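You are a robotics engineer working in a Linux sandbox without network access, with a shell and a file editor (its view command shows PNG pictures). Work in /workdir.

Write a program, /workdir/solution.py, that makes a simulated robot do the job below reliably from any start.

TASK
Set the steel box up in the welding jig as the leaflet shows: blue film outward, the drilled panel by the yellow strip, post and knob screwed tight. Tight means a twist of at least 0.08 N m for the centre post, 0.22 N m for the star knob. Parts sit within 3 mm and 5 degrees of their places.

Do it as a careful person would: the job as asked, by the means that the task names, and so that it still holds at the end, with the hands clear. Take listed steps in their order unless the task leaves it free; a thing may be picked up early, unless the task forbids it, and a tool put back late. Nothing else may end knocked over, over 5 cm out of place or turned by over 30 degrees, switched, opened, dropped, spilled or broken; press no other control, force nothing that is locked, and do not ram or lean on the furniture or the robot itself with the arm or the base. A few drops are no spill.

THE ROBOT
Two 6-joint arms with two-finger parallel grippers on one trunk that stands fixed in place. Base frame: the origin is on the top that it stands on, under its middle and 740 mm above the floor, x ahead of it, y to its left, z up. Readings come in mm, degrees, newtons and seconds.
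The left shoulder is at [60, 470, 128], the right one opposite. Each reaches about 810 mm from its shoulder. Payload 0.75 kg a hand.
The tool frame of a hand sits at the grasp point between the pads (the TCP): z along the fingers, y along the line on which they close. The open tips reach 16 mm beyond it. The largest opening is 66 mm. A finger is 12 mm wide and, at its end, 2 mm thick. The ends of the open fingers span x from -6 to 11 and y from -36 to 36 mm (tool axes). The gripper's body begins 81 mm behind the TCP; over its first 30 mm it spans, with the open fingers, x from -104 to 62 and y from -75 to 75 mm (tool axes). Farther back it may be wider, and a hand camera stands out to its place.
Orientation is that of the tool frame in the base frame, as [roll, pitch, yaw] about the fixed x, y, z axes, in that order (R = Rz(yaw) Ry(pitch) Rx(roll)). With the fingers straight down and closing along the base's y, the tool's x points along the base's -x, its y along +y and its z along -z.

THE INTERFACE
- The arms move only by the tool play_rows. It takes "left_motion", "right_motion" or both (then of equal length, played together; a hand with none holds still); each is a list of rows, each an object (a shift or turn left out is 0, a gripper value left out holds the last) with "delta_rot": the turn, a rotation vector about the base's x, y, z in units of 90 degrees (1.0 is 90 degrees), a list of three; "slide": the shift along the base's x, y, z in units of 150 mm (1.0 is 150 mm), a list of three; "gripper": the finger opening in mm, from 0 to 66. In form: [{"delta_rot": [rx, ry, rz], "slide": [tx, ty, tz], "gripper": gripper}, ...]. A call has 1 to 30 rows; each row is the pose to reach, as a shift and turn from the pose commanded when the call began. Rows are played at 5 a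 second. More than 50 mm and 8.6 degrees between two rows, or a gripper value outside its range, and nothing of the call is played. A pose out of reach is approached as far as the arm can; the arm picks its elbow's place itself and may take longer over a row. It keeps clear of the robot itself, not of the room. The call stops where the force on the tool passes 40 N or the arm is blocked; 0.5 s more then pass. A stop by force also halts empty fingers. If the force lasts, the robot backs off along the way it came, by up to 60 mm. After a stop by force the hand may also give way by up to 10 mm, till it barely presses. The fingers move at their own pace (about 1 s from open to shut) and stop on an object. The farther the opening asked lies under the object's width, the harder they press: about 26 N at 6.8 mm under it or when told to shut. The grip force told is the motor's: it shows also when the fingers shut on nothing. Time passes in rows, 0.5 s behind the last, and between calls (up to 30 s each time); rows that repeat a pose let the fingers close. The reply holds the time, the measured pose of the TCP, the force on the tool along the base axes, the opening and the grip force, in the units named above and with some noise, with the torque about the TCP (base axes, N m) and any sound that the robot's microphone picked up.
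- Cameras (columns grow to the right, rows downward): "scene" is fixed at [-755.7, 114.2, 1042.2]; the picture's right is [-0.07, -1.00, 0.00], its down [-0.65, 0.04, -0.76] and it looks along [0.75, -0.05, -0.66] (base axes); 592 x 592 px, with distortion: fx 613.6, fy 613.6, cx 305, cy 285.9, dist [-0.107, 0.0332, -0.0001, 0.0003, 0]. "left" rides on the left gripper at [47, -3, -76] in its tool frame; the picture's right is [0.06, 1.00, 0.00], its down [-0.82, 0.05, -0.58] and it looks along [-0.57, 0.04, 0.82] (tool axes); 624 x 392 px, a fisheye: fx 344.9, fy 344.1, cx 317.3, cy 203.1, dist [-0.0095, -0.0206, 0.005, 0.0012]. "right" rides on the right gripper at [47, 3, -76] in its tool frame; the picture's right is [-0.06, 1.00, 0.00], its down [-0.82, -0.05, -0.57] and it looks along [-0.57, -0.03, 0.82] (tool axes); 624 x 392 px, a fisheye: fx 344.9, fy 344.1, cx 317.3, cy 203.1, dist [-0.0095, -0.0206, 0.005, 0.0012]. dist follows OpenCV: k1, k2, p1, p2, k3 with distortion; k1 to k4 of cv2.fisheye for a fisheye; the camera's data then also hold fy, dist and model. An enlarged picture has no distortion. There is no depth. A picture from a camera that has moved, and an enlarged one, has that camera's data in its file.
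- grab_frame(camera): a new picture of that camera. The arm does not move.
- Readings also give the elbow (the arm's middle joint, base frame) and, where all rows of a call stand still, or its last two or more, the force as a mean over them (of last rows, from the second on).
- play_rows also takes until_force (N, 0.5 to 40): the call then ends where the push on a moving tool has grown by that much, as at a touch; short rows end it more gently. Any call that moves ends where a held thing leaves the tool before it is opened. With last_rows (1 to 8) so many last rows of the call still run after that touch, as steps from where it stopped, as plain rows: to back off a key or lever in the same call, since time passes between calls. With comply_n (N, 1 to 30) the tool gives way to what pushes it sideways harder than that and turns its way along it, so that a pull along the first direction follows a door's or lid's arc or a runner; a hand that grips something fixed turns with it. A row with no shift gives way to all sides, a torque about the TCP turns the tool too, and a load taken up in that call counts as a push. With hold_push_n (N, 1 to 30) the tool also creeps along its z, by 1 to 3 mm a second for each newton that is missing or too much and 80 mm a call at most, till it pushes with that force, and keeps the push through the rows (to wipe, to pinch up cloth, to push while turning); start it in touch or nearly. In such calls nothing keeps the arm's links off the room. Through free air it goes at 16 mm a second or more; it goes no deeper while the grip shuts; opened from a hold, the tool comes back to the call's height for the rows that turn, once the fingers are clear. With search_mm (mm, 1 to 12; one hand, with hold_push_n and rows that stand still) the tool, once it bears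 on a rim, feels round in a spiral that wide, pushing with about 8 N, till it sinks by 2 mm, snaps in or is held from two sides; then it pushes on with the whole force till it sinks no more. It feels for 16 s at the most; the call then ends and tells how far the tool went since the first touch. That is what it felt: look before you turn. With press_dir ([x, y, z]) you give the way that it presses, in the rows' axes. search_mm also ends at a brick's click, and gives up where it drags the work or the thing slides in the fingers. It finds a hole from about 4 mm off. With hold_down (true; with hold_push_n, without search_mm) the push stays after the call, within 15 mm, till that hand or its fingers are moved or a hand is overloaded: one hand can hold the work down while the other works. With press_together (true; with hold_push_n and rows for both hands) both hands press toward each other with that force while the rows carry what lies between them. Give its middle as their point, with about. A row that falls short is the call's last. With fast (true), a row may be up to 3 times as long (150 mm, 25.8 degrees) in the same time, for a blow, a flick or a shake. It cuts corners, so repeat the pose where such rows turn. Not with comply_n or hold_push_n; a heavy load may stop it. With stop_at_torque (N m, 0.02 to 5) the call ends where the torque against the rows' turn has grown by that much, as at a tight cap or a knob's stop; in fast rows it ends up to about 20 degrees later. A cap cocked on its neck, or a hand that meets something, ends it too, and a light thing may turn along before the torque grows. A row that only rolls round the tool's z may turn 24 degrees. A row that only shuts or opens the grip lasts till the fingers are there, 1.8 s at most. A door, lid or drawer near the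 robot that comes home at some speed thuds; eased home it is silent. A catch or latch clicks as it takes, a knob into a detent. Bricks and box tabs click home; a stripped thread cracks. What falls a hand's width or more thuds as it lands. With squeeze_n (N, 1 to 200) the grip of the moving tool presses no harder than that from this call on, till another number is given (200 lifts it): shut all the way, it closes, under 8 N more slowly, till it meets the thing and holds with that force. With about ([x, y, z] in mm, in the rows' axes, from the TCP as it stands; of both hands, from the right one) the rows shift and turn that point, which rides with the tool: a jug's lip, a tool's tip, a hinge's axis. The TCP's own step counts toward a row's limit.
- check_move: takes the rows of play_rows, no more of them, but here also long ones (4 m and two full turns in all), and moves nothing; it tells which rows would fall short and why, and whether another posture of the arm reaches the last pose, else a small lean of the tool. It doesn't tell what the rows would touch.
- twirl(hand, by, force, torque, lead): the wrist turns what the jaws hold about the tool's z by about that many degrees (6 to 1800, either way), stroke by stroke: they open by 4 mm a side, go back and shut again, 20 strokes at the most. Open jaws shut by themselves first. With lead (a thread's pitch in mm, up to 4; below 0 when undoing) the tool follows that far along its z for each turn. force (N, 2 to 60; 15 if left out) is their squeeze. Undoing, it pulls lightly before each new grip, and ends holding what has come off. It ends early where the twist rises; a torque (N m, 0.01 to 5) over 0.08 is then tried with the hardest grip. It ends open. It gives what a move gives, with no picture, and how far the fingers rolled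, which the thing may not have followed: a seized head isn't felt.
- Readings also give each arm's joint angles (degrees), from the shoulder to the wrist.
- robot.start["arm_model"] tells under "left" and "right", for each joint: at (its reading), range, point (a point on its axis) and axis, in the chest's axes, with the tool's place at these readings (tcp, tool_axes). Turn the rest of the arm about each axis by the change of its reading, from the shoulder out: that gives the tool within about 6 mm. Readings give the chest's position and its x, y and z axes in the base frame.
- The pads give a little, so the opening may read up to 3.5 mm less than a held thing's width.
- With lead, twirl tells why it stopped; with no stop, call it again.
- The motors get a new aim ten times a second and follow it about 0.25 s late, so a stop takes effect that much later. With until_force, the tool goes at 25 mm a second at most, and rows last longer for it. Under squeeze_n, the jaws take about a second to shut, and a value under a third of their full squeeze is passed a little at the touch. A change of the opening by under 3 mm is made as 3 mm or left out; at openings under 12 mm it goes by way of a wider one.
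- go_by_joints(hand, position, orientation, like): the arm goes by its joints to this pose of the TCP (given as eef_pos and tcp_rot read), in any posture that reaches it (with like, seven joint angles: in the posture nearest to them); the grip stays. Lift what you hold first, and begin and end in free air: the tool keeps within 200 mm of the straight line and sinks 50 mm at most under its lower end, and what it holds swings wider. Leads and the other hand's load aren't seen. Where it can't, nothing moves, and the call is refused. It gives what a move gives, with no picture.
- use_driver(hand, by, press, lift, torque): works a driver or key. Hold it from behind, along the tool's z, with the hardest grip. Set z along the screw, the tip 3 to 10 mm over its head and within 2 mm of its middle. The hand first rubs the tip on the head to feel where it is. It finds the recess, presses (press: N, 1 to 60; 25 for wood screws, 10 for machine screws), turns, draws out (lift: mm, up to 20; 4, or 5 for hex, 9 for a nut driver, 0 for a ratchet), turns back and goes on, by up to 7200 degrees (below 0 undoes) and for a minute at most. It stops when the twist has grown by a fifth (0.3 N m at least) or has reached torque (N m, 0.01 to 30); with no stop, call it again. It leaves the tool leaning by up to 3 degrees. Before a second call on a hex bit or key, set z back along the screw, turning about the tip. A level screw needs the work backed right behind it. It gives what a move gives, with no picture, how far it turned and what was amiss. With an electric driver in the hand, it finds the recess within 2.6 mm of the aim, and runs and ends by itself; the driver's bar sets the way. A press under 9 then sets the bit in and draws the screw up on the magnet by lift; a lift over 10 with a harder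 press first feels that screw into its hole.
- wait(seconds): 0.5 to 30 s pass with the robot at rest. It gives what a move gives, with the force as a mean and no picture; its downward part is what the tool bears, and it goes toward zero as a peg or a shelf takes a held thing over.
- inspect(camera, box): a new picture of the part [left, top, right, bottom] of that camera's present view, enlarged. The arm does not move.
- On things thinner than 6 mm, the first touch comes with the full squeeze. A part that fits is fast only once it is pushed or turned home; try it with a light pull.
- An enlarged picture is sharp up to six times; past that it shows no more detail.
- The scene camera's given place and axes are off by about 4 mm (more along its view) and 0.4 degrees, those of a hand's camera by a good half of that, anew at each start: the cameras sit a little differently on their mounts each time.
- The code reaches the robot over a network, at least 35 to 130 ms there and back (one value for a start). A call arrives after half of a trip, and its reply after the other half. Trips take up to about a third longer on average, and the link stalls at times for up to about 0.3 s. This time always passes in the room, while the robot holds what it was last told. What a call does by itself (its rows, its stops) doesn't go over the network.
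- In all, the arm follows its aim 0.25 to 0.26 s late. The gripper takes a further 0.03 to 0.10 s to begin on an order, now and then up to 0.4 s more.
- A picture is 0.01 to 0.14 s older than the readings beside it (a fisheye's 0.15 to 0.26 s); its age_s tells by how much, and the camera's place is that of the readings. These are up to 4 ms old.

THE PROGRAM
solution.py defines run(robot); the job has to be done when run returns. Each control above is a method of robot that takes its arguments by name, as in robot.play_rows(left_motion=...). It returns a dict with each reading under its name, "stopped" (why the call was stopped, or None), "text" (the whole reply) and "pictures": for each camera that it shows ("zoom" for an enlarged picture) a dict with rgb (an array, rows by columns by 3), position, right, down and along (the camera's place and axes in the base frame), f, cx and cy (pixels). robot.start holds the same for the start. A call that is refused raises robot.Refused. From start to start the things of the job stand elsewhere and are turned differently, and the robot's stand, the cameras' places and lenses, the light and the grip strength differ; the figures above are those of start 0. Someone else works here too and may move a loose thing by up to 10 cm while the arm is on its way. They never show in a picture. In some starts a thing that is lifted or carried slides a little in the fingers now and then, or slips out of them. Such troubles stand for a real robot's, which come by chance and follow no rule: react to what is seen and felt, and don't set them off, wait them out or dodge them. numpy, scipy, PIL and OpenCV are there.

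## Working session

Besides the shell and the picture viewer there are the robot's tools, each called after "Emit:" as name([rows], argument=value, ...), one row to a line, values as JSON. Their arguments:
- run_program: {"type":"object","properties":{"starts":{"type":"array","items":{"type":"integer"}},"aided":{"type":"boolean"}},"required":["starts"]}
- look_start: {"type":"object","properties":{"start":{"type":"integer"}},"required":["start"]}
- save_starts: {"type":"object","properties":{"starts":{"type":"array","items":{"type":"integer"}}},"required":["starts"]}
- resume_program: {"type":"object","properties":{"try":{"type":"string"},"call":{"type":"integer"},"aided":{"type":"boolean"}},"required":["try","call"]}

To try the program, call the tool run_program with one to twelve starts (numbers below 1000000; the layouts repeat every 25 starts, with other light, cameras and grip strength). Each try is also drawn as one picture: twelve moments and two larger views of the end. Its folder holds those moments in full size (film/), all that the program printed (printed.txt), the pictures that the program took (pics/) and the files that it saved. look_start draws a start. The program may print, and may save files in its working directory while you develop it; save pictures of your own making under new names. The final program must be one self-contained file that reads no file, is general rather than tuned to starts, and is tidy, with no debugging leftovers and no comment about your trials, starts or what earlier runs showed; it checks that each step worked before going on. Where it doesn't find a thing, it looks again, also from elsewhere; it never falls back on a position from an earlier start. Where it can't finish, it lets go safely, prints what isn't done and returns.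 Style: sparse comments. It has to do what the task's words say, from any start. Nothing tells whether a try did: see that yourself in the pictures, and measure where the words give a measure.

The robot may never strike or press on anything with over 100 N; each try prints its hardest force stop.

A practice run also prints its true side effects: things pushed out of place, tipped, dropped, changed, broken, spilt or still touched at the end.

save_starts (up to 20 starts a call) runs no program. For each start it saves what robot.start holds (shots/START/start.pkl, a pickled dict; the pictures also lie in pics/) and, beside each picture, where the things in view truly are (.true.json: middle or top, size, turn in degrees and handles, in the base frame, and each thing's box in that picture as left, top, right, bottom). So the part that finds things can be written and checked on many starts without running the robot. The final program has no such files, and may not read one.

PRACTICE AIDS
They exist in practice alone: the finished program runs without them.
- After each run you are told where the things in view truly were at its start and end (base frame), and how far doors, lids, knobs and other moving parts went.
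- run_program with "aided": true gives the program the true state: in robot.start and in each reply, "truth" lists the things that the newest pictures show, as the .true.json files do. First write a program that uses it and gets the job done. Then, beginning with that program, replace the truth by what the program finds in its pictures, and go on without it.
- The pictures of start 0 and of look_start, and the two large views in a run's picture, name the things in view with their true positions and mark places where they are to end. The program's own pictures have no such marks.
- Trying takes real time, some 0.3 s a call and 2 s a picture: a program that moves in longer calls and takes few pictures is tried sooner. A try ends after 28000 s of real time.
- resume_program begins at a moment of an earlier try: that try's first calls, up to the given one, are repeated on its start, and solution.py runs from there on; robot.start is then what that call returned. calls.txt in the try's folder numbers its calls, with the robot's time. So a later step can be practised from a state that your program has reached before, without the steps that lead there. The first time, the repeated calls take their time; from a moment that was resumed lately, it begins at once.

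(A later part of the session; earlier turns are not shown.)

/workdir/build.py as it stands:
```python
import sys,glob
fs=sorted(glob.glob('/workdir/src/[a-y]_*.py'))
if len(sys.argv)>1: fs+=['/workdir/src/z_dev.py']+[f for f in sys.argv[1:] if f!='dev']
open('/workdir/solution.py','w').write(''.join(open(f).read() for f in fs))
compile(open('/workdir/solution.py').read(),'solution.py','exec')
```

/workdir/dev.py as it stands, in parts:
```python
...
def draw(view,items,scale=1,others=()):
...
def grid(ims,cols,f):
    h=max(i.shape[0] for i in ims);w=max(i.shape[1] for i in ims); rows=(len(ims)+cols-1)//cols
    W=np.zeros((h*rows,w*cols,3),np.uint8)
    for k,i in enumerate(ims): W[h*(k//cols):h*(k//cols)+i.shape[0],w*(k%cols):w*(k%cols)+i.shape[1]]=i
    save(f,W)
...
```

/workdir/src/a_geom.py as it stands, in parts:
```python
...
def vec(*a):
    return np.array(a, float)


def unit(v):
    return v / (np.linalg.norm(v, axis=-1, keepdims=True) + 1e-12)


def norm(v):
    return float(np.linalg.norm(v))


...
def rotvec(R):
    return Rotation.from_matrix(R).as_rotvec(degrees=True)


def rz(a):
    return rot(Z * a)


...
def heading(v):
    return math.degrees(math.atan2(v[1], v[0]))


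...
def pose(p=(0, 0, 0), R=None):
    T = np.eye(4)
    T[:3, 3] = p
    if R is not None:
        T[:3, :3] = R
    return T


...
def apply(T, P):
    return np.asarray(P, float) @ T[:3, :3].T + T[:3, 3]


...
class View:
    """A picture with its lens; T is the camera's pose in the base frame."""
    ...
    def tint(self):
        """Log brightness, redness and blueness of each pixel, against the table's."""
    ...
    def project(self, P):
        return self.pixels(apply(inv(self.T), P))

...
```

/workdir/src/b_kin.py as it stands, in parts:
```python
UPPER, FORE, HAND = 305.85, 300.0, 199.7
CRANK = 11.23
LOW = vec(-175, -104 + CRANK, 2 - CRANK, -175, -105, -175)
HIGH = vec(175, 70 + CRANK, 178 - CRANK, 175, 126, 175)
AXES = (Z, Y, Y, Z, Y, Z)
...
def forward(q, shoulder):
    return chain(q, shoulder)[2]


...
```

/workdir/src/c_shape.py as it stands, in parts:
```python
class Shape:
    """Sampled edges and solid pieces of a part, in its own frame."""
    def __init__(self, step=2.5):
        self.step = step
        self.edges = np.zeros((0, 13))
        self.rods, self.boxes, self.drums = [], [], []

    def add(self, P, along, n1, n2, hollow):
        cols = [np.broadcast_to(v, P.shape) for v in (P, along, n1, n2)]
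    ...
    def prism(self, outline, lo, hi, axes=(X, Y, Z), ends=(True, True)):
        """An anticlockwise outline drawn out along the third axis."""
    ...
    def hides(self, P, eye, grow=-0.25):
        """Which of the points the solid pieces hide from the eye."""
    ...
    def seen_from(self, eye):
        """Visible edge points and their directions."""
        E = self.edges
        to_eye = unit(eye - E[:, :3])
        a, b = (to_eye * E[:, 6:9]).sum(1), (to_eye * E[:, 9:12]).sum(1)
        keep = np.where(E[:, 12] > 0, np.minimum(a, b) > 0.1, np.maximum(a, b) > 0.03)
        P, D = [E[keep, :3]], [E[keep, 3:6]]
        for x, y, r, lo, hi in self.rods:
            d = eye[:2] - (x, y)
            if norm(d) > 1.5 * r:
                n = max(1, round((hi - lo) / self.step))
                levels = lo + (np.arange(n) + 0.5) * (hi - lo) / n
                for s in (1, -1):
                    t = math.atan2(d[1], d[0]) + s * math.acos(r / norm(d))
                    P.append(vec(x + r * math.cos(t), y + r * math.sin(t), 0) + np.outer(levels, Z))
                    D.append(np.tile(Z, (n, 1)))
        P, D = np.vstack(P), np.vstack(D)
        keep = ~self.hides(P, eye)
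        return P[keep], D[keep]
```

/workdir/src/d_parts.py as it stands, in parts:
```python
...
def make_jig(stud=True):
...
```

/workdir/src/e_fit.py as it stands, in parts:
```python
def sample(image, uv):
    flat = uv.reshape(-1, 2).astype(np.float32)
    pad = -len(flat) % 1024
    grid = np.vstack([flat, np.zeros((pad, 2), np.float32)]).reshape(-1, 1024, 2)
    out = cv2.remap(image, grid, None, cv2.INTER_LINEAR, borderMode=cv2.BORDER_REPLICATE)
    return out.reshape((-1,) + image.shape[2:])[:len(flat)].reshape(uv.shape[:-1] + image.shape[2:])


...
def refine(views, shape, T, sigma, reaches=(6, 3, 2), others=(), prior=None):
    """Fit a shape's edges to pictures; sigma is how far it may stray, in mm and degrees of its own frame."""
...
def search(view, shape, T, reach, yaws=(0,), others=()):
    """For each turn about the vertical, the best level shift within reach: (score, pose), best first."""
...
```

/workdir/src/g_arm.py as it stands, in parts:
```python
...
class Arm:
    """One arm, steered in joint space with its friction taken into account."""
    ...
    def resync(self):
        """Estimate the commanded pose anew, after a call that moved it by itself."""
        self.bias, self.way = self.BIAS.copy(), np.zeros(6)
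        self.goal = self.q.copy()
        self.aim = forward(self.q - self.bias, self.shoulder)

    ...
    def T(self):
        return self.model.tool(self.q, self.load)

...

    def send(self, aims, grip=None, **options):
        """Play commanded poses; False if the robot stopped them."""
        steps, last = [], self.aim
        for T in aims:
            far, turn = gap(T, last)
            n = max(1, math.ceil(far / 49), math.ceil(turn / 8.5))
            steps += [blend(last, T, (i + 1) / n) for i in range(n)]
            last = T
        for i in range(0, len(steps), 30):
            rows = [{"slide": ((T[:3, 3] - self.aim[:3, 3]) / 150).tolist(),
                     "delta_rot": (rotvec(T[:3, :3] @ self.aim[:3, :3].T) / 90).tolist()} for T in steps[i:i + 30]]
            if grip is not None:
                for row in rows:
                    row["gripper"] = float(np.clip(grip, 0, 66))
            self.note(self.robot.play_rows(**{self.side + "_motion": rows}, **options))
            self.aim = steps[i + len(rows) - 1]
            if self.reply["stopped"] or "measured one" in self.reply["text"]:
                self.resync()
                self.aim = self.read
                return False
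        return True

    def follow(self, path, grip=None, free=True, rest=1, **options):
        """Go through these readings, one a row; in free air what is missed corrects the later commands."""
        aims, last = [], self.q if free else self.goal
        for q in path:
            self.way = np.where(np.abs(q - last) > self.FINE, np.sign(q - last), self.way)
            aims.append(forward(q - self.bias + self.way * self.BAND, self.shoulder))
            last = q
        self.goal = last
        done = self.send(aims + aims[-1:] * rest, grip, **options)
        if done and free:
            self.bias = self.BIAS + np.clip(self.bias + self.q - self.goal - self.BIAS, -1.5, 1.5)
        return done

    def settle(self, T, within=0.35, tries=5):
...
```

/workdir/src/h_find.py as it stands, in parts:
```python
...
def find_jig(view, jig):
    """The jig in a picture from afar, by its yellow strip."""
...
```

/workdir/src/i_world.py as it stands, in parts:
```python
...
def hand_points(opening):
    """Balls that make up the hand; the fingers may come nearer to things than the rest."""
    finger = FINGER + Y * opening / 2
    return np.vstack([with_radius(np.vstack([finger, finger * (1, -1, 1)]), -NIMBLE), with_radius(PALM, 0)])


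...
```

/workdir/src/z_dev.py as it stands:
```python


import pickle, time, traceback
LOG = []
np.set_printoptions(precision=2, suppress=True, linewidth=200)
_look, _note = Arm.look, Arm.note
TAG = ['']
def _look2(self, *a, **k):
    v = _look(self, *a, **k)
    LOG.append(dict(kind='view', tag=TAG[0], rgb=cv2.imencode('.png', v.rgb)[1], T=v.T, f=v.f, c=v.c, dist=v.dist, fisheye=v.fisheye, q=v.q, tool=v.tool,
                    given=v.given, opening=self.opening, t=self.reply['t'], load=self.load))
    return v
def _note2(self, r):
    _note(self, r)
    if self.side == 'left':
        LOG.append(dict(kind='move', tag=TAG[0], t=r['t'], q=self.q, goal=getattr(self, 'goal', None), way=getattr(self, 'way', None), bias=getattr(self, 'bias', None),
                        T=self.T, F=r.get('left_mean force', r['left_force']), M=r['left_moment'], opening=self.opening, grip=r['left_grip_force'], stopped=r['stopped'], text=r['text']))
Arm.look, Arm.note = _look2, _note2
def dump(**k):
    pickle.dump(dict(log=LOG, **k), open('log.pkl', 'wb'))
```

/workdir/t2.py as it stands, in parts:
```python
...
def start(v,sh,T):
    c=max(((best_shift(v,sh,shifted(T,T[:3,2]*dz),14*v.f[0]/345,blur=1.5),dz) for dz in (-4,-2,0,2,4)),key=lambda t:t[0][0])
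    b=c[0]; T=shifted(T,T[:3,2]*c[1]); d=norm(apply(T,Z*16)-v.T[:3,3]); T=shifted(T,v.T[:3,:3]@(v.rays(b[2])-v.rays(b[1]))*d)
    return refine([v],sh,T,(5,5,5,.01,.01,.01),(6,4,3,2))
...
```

Emit:
run_program(starts=[0])

```text
start 0: the program ran to its end; ended at 1 s after 36 calls; force stops 0; side effects: none; picture: runs/008_start0/film.png
truly, at the start (base frame, mm): slotted block middle [422.0, 146.0, 14.0], turned -1.0 degrees; drilled side panel middle [454.0, 492.0, 45.0], turned -62.0 degrees; slotted block middle [344.0, 56.0, 14.0], turned -148.0 degrees; short side panel middle [413.0, 470.0, 45.0], turned -62.0 degrees; slotted block middle [92.0, 115.0, 14.0], turned 55.0 degrees; long side panel middle [495.0, 513.0, 45.0], turned -62.0 degrees; slotted block middle [214.0, 63.0, 14.0], turned -154.0 degrees; short side panel middle [373.0, 449.0, 45.0], turned -62.0 degrees; purge ring middle [659.0, 492.0, 7.0], turned 42.0 degrees; top cover middle [153.0, -81.0, 15.0], turned -31.0 degrees; thrust washer middle [778.0, 344.0, 5.0], turned 162.0 degrees; centre post middle [584.0, 421.0, 70.0], turned -106.0 degrees; star knob middle [528.0, 199.0, 12.0], turned 160.0 degrees; panel rack middle [434.0, 481.0, 14.0], turned -152.0 degrees; peg board middle [563.0, 349.0, 12.0], turned -106.0 degrees; leaflet middle [601.0, 101.0, 133.0], turned -137.0 degrees
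truly, at the end (base frame, mm): slotted block middle [422.0, 146.0, 14.0], turned -1.0 degrees; drilled side panel middle [454.0, 492.0, 45.0], turned -62.0 degrees; slotted block middle [344.0, 56.0, 14.0], turned -148.0 degrees; short side panel middle [413.0, 470.0, 45.0], turned -62.0 degrees; slotted block middle [92.0, 115.0, 14.0], turned 55.0 degrees; long side panel middle [495.0, 513.0, 45.0], turned -62.0 degrees; slotted block middle [214.0, 63.0, 14.0], turned -154.0 degrees; short side panel middle [373.0, 449.0, 45.0], turned -62.0 degrees; purge ring middle [659.0, 492.0, 7.0], turned 42.0 degrees; top cover middle [153.0, -81.0, 15.0], turned -31.0 degrees; thrust washer middle [778.0, 344.0, 5.0], turned 162.0 degrees; centre post middle [584.0, 421.0, 70.0], turned -106.0 degrees; star knob middle [528.0, 199.0, 12.0], turned 160.0 degrees; panel rack middle [434.0, 481.0, 14.0], turned -152.0 degrees; peg board middle [563.0, 349.0, 12.0], turned -106.0 degrees; leaflet middle [601.0, 101.0, 133.0], turned -137.0 degrees
dict_keys(['stopped', 'left hand would fall short', 'pictures']) left hand would fall short: row 12, 13, 14, 15, 16, 17, 18, 19, 20, 21, 22 (row 12: the arm would meet the robot's body; short by 11.0 mm and 0.0 degrees; no clear posture reaches the last pose from here)
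dict_keys(['stopped', 'left hand would fall short', 'pictures']) left hand would fall short: row 12, 13, 14, 15, 16, 17, 18, 19, 20, 21, 22 (row 12: the arm would meet the robot's body; short by 12.0 mm and 0.0 degrees; no clear posture reaches the last pose from here)
```

```bash
cd /workdir; cat > t5.py <<'E'
from dev import *
import re
O=pickle.load(open('runs/008_start0/probe.pkl','rb')); sh=vec(60,470,128)
for Ts,t in O:
    m=re.search(r'\(row (\d+): ([^;]*); short by ([\d.]+)',t)
    if not m: print(t[:100]); continue
    k=int(m[1])-1; T=Ts[k]; p=T[:3,3]; r=norm(p[:2])+float(m[3]); 
    U=pose(unit(p*(1,1,0))*r+Z*p[2],T[:3,:3]); P=apply(U,hand_points(66)[:,:3]); d=np.hypot(P[:,0],P[:,1]); i=d.argmin()
    print(int(p[2]),round(heading(p)),'yaw',round(heading(-T[:3,0])),'r',round(r),m[2][14:36],'nearest',round(d[i]),P[i].round())
E
python3 t5.py
```

```text
20 0 yaw 0 r 171 meet the robot's body nearest 108 [108.   2. 103.]
20 0 yaw -90 r 172 meet the robot's body nearest 94 [94. -0. 93.]
20 22 yaw -158 r 170 meet the robot's body nearest 66 [ 61.  25. 101.]
20 22 yaw -68 r 170 meet the robot's body nearest 92 [85. 34. 93.]
20 45 yaw -135 r 197 meet the robot's body nearest 93 [ 66.  66. 101.]
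20 45 yaw -45 r 197 meet the robot's body nearest 119 [84. 84. 93.]
20 67 yaw -113 r 275 meet the robot's body nearest 171 [ 67. 157. 101.]
20 67 yaw -23 r 274 meet the robot's body nearest 196 [ 77. 180.  93.]
20 90 yaw -90 r 373 meet the robot's body nearest 269 [  0. 269. 101.]
20 90 yaw 0 r 371 meet the robot's body nearest 293 [  0. 293.  93.]
20 110 yaw -70 r 464 meet the robot's body nearest 360 [-123.  338.  101.]
20 110 yaw -160 r 464 meet the robot's body nearest 386 [-132.  363.   93.]
120 0 yaw 0 r 172 meet the robot's body nearest 109 [109.   2. 203.]
120 0 yaw -90 r 172 meet the robot's body nearest 94 [ 94.  -0. 193.]
120 22 yaw -158 r 170 meet the robot's body nearest 66 [ 61.  25. 201.]
120 22 yaw -68 r 170 meet the robot's body nearest 92 [ 85.  34. 193.]
120 45 yaw -135 r 197 meet the robot's body nearest 93 [ 66.  66. 201.]
120 45 yaw -45 r 197 meet the robot's body nearest 119 [ 84.  84. 193.]
120 67 yaw -113 r 275 meet the robot's body nearest 171 [ 67. 157. 201.]
120 67 yaw -23 r 274 meet the robot's body nearest 196 [ 77. 180. 193.]
120 90 yaw -90 r 373 meet the robot's body nearest 269 [  0. 269. 201.]
120 90 yaw 0 r 373 meet the robot's body nearest 295 [  0. 295. 193.]
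120 110 yaw -70 r 464 meet the robot's body nearest 360 [-123.  338.  201.]
120 110 yaw -160 r 464 meet the robot's body nearest 386 [-132.  363.  193.]
300 0 yaw 0 r 300  end (1 is at the shou nearest 237 [237.   2. 383.]
300 0 yaw -90 r 302  end (1 is at the shou nearest 224 [224.  -0. 373.]
300 22 yaw -158 r 170 meet the robot's body nearest 66 [ 61.  25. 381.]
300 22 yaw -68 r 170 meet the robot's body nearest 92 [ 85.  34. 373.]
300 45 yaw -135 r 197 meet the robot's body nearest 93 [ 66.  66. 381.]
300 45 yaw -45 r 197 meet the robot's body nearest 119 [ 84.  84. 373.]
300 67 yaw -113 r 275 meet the robot's body nearest 171 [ 67. 157. 381.]
300 67 yaw -23 r 274 meet the robot's body nearest 196 [ 77. 180. 373.]
300 90 yaw -90 r 373 meet the robot's body nearest 269 [  0. 269. 381.]
300 90 yaw 0 r 371 meet the robot's body nearest 293 [  0. 293. 373.]
300 110 yaw -70 r 464 meet the robot's body nearest 360 [-123.  338.  381.]
300 110 yaw -160 r 464 meet the robot's body nearest 386 [-132.  363.  373.]
```

```bash
cd /workdir; cat > exp2.py <<'E'

import re
def run(robot):
    arm = Arm(robot, 'left'); OUT = []
    def check(Ts):
        rows = [{"slide": ((T[:3, 3] - arm.aim[:3, 3]) / 150).tolist(), "delta_rot": (rotvec(T[:3, :3] @ arm.aim[:3, :3].T) / 90).tolist()} for T in Ts]
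        try: r = robot.check_move(left_motion=rows)
        except robot.Refused as e: return {'text': 'REFUSED ' + str(e)}
        return r
    for q1, q2, q4 in ((-60, 130, 80), (-40, 100, 90), (-30, 150, 50), (-10, 60, 90), (0, 140, 40), (10, 110, 60), (30, 90, 60), (45, 60, 60), (60, 30, 60), (30, 30, 90), (0, 20, 90), (-30, 40, 90)):
        for sign in (-1, 1):
            A = np.concatenate([[0], np.arange(30, 70, 15), np.arange(70, 112, 2)]) * sign
            if sign > 0: A = np.arange(0, 176, 8)
            Ts = [forward(vec(a, q1, q2, 0, q4, 0), arm.shoulder) for a in A]
            t = check(Ts)['text']; OUT.append((Ts, t))
            m = re.search(r'short: row (.*?) \(row (\d+): ([^;]*)', t)
            if sign < 0 or m: print(q1, q2, q4, Ts[0][:3, 3].round(), (A[int(m[2]) - 1], len(m[1].split(',')), m[3][-22:]) if m else t[:50])
    pickle.dump(OUT, open('probe.pkl', 'wb'))
E
python3 build.py exp2.py
```

```text
(no output)
```

Emit:
run_program(starts=[5])

```text
start 5: the program ran to its end; ended at 2 s after 24 calls; force stops 0; side effects: none; picture: runs/009_start5/film.png
truly, at the start (base frame, mm): slotted block middle [203.0, 406.0, 14.0], turned -89.0 degrees; drilled side panel middle [428.0, 522.0, 45.0], turned -60.0 degrees; slotted block middle [-19.0, 141.0, 14.0], turned -122.0 degrees; short side panel middle [388.0, 499.0, 45.0], turned -60.0 degrees; slotted block middle [116.0, 93.0, 14.0], turned -173.0 degrees; long side panel middle [467.0, 545.0, 45.0], turned -60.0 degrees; slotted block middle [301.0, 34.0, 14.0], turned 32.0 degrees; short side panel middle [348.0, 476.0, 45.0], turned -60.0 degrees; purge ring middle [506.0, 348.0, 19.0], turned -161.0 degrees; top cover middle [220.0, -129.0, 15.0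], turned 164.0 degrees; thrust washer middle [675.0, 471.0, 5.0], turned -16.0 degrees; centre post middle [617.0, 426.0, 70.0], turned -146.0 degrees; star knob middle [672.0, 286.0, 12.0], turned 169.0 degrees; panel rack middle [408.0, 510.0, 14.0], turned -150.0 degrees; peg board middle [555.0, 384.0, 12.0], turned -146.0 degrees
truly, at the end (base frame, mm): slotted block middle [203.0, 406.0, 14.0], turned -89.0 degrees; drilled side panel middle [428.0, 522.0, 45.0], turned -60.0 degrees; slotted block middle [-19.0, 141.0, 14.0], turned -122.0 degrees; short side panel middle [388.0, 499.0, 45.0], turned -60.0 degrees; slotted block middle [116.0, 93.0, 14.0], turned -173.0 degrees; long side panel middle [467.0, 545.0, 45.0], turned -60.0 degrees; slotted block middle [301.0, 34.0, 14.0], turned 32.0 degrees; short side panel middle [348.0, 476.0, 45.0], turned -60.0 degrees; purge ring middle [506.0, 348.0, 19.0], turned -161.0 degrees; top cover middle [220.0, -129.0, 15.0], turned 164.0 degrees; thrust washer middle [675.0, 471.0, 5.0], turned -16.0 degrees; centre post middle [617.0, 426.0, 70.0], turned -146.0 degrees; star knob middle [672.0, 286.0, 12.0], turned 169.0 degrees; panel rack middle [408.0, 510.0, 14.0], turned -150.0 degrees; peg board middle [555.0, 384.0, 12.0], turned -146.0 degrees
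-60 130 80 [177. 470. 210.] (np.int64(-70), 21, " meet the robot's body")
-60 130 80 [177. 470. 210.] (np.int64(64), 14, " meet the robot's body")
-40 100 90 [223. 470. 339.] (np.int64(-76), 18, " meet the robot's body")
-40 100 90 [223. 470. 339.] (np.int64(72), 13, " meet the robot's body")
-30 150 50 [202. 470.  46.] (np.int64(-30), 24, " meet the robot's body")
-30 150 50 [202. 470.  46.] (np.int64(8), 21, " meet the robot's body")
-10 60 90 [365. 470. 469.] (np.int64(-78), 17, " meet the robot's body")
-10 60 90 [365. 470. 469.] (np.int64(72), 13, " meet the robot's body")
0 140 40 [253. 470.   4.] (np.int64(-78), 17, " meet the robot's body")
0 140 40 [253. 470.   4.] (np.int64(72), 13, " meet the robot's body")
10 110 60 [373. 470.  79.] (np.int64(-78), 17, " meet the robot's body")
10 110 60 [373. 470.  79.] (np.int64(72), 13, " meet the robot's body")
30 90 60 [473. 470.  43.] (np.int64(-78), 17, " meet the robot's body")
30 90 60 [473. 470.  43.] (np.int64(72), 13, " meet the robot's body")
45 60 60 [618. 470.  74.] (np.int64(-78), 17, " meet the robot's body")
45 60 60 [618. 470.  74.] (np.int64(72), 13, " meet the robot's body")
60 30 60 [725. 470. 108.] (np.int64(-78), 17, " meet the robot's body")
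60 30 60 [725. 470. 108.] (np.int64(72), 13, " meet the robot's body")
30 30 90 [573. 470. 370.] (np.int64(-78), 17, " meet the robot's body")
30 30 90 [573. 470. 370.] (np.int64(72), 13, " meet the robot's body")
0 20 90 [350. 470. 647.] (np.int64(-78), 17, " meet the robot's body")
0 20 90 [350. 470. 647.] (np.int64(72), 13, " meet the robot's body")
-30 40 90 [156. 470. 654.] (np.int64(-80), 16, " meet the robot's body")
-30 40 90 [156. 470. 654.] (np.int64(72), 13, " meet the robot's body")
```

```bash
cd /workdir
python3 - <<'E'
s=open('src/b_kin.py').read()
s=s.replace('LOW = vec(-175, -104 + CRANK,','LOW = vec(-76, -45,').replace('HIGH = vec(175, 70','HIGH = vec(62, 70').replace('CRANK = 11.23\n','CRANK = 11.23\n# The first two joints are held to where the arm clears its own base.\n')
open('src/b_kin.py','w').write(s)
s=open('src/g_arm.py').read()
s=s.replace('''            if self.reply["stopped"] or "measured one" in self.reply["text"]:
                self.resync()
                self.aim = self.read
                return False
''','''            if self.reply["stopped"] or "out of reach" in self.reply["text"]:
                self.resync()
                if "measured one" in self.reply["text"]:
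                    self.aim = self.read
                return False
''')
s=s.replace('''        if done and free:
            self.bias = self.BIAS + np.clip(self.bias + self.q - self.goal - self.BIAS, -1.5, 1.5)
        return done
''','''        if done and free:
            self.bias = self.BIAS + np.clip(self.bias + self.q - self.goal - self.BIAS, -1.5, 1.5)
        return done and np.abs(self.q - self.goal)[:3].max() < 4
''')
s=s.replace('''    def follow(''','''    def allows(self, postures):
        """Whether the robot would go through these postures without meeting itself."""
        aims = [forward(q - self.bias, self.shoulder) for q in postures]
        try:
            return "fall short" not in self.robot.check_move(**{self.side + "_motion": self.rows(aims)})["text"]
        except self.robot.Refused:
            return True

    def follow(''')
s=s.replace('''    def send(''','''    def rows(self, aims):
        return [{"slide": ((T[:3, 3] - self.aim[:3, 3]) / 150).tolist(),
                 "delta_rot": (rotvec(T[:3, :3] @ self.aim[:3, :3].T) / 90).tolist()} for T in aims]

    def send(''')
s=s.replace('''            rows = [{"slide": ((T[:3, 3] - self.aim[:3, 3]) / 150).tolist(),
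                     "delta_rot": (rotvec(T[:3, :3] @ self.aim[:3, :3].T) / 90).tolist()} for T in steps[i:i + 30]]
''','''            rows = self.rows(steps[i:i + 30])
''')
open('src/g_arm.py','w').write(s)
s=open('src/d_parts.py').read()
s+='''

def make_leaflet():
    """Two boards that lean together; the printed one faces -y."""
    s = Shape(8.0)
    s.prism([(-96.5, 0), (96.5, 0), (0, 265)], -210, 210, (Y, Z, X))
    for z in range(0, 265, 22):
        half = 96.5 * (1 - z / 265)
        s.boxes.append((vec(-210, -half + 3, z), vec(210, half - 3, min(z + 22, 265))))
    s.clear = False
    return s
'''
open('src/d_parts.py','w').write(s)
s=open('src/c_shape.py').read()
s=s.replace('''        self.rods, self.boxes, self.drums = [], [], []
''','''        self.rods, self.boxes, self.drums = [], [], []
        self.convex = False
''').replace('''        keep = ~self.hides(P, eye)
''','''        keep = ~self.hides(P, eye) | self.convex
''')
open('src/c_shape.py','w').write(s)
s=open('src/d_parts.py').read().replace('s.clear = False','s.convex = True')
open('src/d_parts.py','w').write(s)
E
cat >> src/h_find.py <<'E'


def find_leaflet(views, leaflet, centre):
    """The leaflet's stand, as a white slope above the table that faces the work."""
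    x, s = (a.ravel() for a in np.meshgrid(np.linspace(-200, 200, 9), (0.04, 0.3, 0.6, 0.95)))
    face = np.stack([x, -96.5 * (1 - s), 265 * s], 1)
    beside = np.vstack([face[:9] * (1, 1, 0) - Y * 15, face[[0, 8, 9, 17]] * (1.15, 1, 1)])
    maps = []
    for view in views:
        l, r, b = view.tint()
        white = np.where(view.free, ((l > 0.3) & (r < -0.05) & (b > 0.02)) - 0.5, 0).astype(np.float32)
        white[[0, -1]] = white[:, [0, -1]] = 0
        maps.append(cv2.GaussianBlur(white, (0, 0), 2))

    def scores(tries):
        c, s = np.cos(np.radians(tries[:, 2:])), np.sin(np.radians(tries[:, 2:]))
        x, y, z = np.vstack([face, beside]).T
        P = np.stack([tries[:, :1] + c * x - s * y, tries[:, 1:2] + s * x + c * y, 0 * c + z], -1)
        white = sum(sample(m, view.project(P)) for m, view in zip(maps, views))
        return white[:, :len(face)].mean(1) - white[:, len(face):].mean(1) + 0.5 * white[:, :9].mean(1)

    tries = np.array([(*(centre + rz(a) @ X * r)[:2], a - 90 + turn) for r in range(220, 520, 20)
                      for a in range(-180, 180, 4) for turn in range(-30, 31, 10)])
    for size in (12, 6, 3):
        top = tries[np.argsort(-scores(tries))[:6]]
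        steps = np.stack(np.meshgrid(*[np.arange(-2, 3)] * 3), -1).reshape(-1, 3) * (size, size, size / 4)
        tries = (top[:, None] + steps).reshape(-1, 3)
    x, y, yaw = tries[scores(tries).argmax()]
    return refine(views, leaflet, pose((x, y, 0), rz(yaw)), (10, 10, 1, 0.2, 0.2, 3), (6, 4, 3))
E
cat > t3.py <<'E'
from dev import *
import time
jig=make_jig(); ims=[]; lf=make_leaflet()
for s in range(20):
    st=pickle.load(open(f'shots/{s}/start.pkl','rb')); v=View(st['pictures']['scene']); t=time.time()
    j=find_jig(v,jig); v.T[2,3]-=j.T[2,3]
    f=find_leaflet([v],lf,j.T[:3,3]*(1,1,0)); tr=[t for t in json.load(open(f'shots/{s}/pics/000_scene.true.json'))['things'] if t['name']=='leaflet']
    print(s,f.T[:3,3].round(),round(heading(f.T[:3,0]),1),round(f.share,2),f.count,round(time.time()-t,1),tr and (tr[0]['centre'],tr[0]['yaw']))
    c=np.clip(v.project(f.T[:3,3]+Z*100).astype(int),130,462); ims.append(draw(v,[(lf,f.T,(255,0,0))],2)[2*c[1]-260:2*c[1]+260,2*c[0]-260:2*c[0]+260][::1,::1])
grid([cv2.resize(i,None,fx=.65,fy=.65,interpolation=cv2.INTER_AREA) for i in ims[:15]],5,'/tmp/a.png')
E
python3 t3.py
```

```text
0 [599. 101.   1.] -136.5 0.48 111 0.4 ([601.0, 101.0, 133.0], -137.0)
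1 [535.  74.   1.] -135.0 0.44 102 0.4 []
2 [526. -15.  -0.] -136.6 0.61 141 0.4 []
3 [546.   4.   1.] -135.2 0.61 141 0.4 []
4 [633.  99.  -0.] -135.8 0.4 93 0.4 ([567.0, 30.0, 133.0], -136.0)
5 [540.  28.  -0.] -135.9 0.52 120 0.5 []
6 [ 540. -143.   -0.] -164.5 0.27 63 0.4 ([521.0, -5.0, 133.0], -133.0)
7 [502.  39.   1.] -131.2 0.56 130 0.4 ([495.0, 36.0, 133.0], -131.0)
8 [593.  65.   1.] -134.5 0.56 130 0.4 []
9 [574.  39.   0.] -135.1 0.56 130 0.4 ([572.0, 41.0, 133.0], -135.0)
10 [498.  26.  -1.] -130.4 0.49 114 0.4 []
11 [548.  17.   1.] -137.2 0.49 115 0.4 ([540.0, 9.0, 133.0], -137.0)
12 [ 546. -138.   -0.] 178.2 0.31 99 0.4 []
13 [504. -28.  -2.] -134.9 0.58 135 0.4 []
14 [523. -18.   0.] -133.7 0.34 80 0.4 []
15 [553.  14.   1.] -135.7 0.55 129 0.4 ([552.0, 7.0, 133.0], -135.0)
16 [526.  68.   2.] -137.3 0.42 99 0.4 []
17 [522.  53.   2.] -135.2 0.53 124 0.4 []
18 [538.   7.  -0.] -131.6 0.41 95 0.4 []
19 [533.  31.   3.] -135.3 0.51 119 0.4 []
```

View /tmp/a.png

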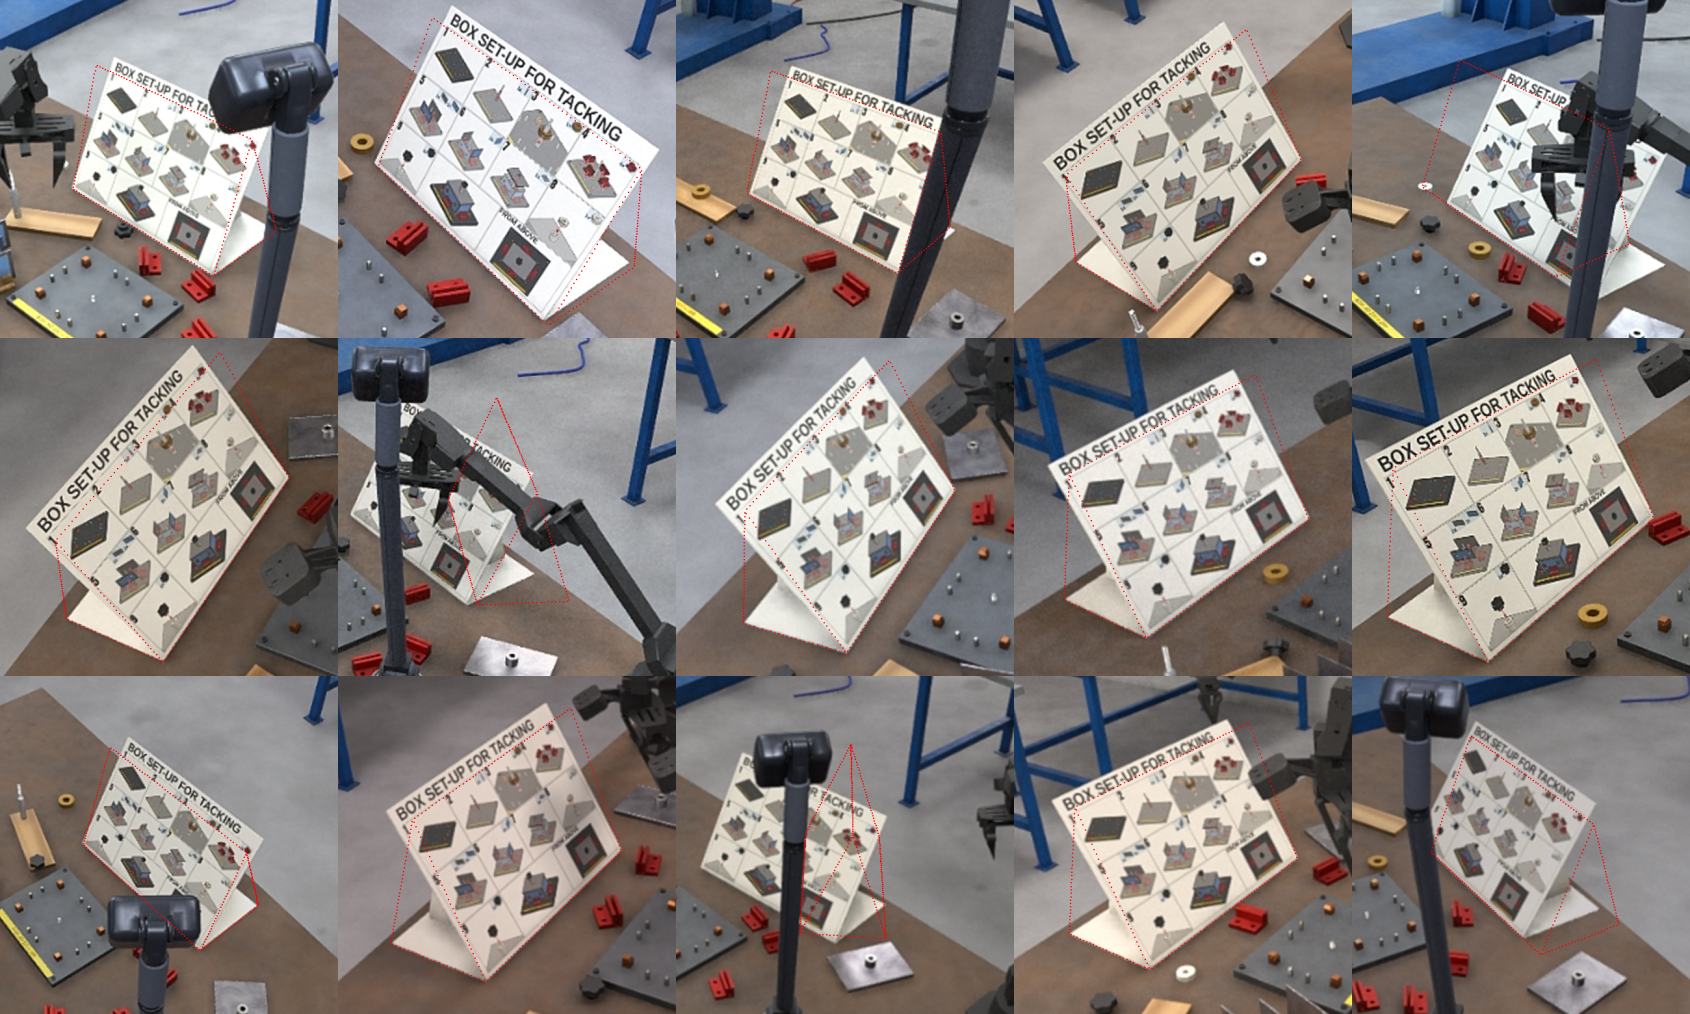

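```bash
cd /workdir && ls && wc -l src/*.py *.py
```

```text
build.py
calfit.py
dev.py
e1.py
exp1.py
exp2.py
exp_lib.py
explore_lib.py
jigfit.py
jigobs2.pkl
mont.py
pics
runs
shots
solution.py
src
start0
t1.py
t2.py
t3.py
t4.py
t5.py
tab.py
   181 src/a_geom.py
    49 src/b_kin.py
   100 src/c_shape.py
   111 src/d_parts.py
   138 src/e_fit.py
    86 src/f_calib.py
   141 src/g_arm.py
    87 src/h_find.py
   139 src/i_world.py
   100 src/j_job.py
    20 src/z_dev.py
     5 build.py
    40 calfit.py
    56 dev.py
    15 e1.py
    32 exp1.py
    18 exp2.py
    14 exp_lib.py
    36 explore_lib.py
    33 jigfit.py
    14 mont.py
  1116 solution.py
    23 t1.py
    25 t2.py
    10 t3.py
    16 t4.py
     9 t5.py
     9 tab.py
  2623 total
```

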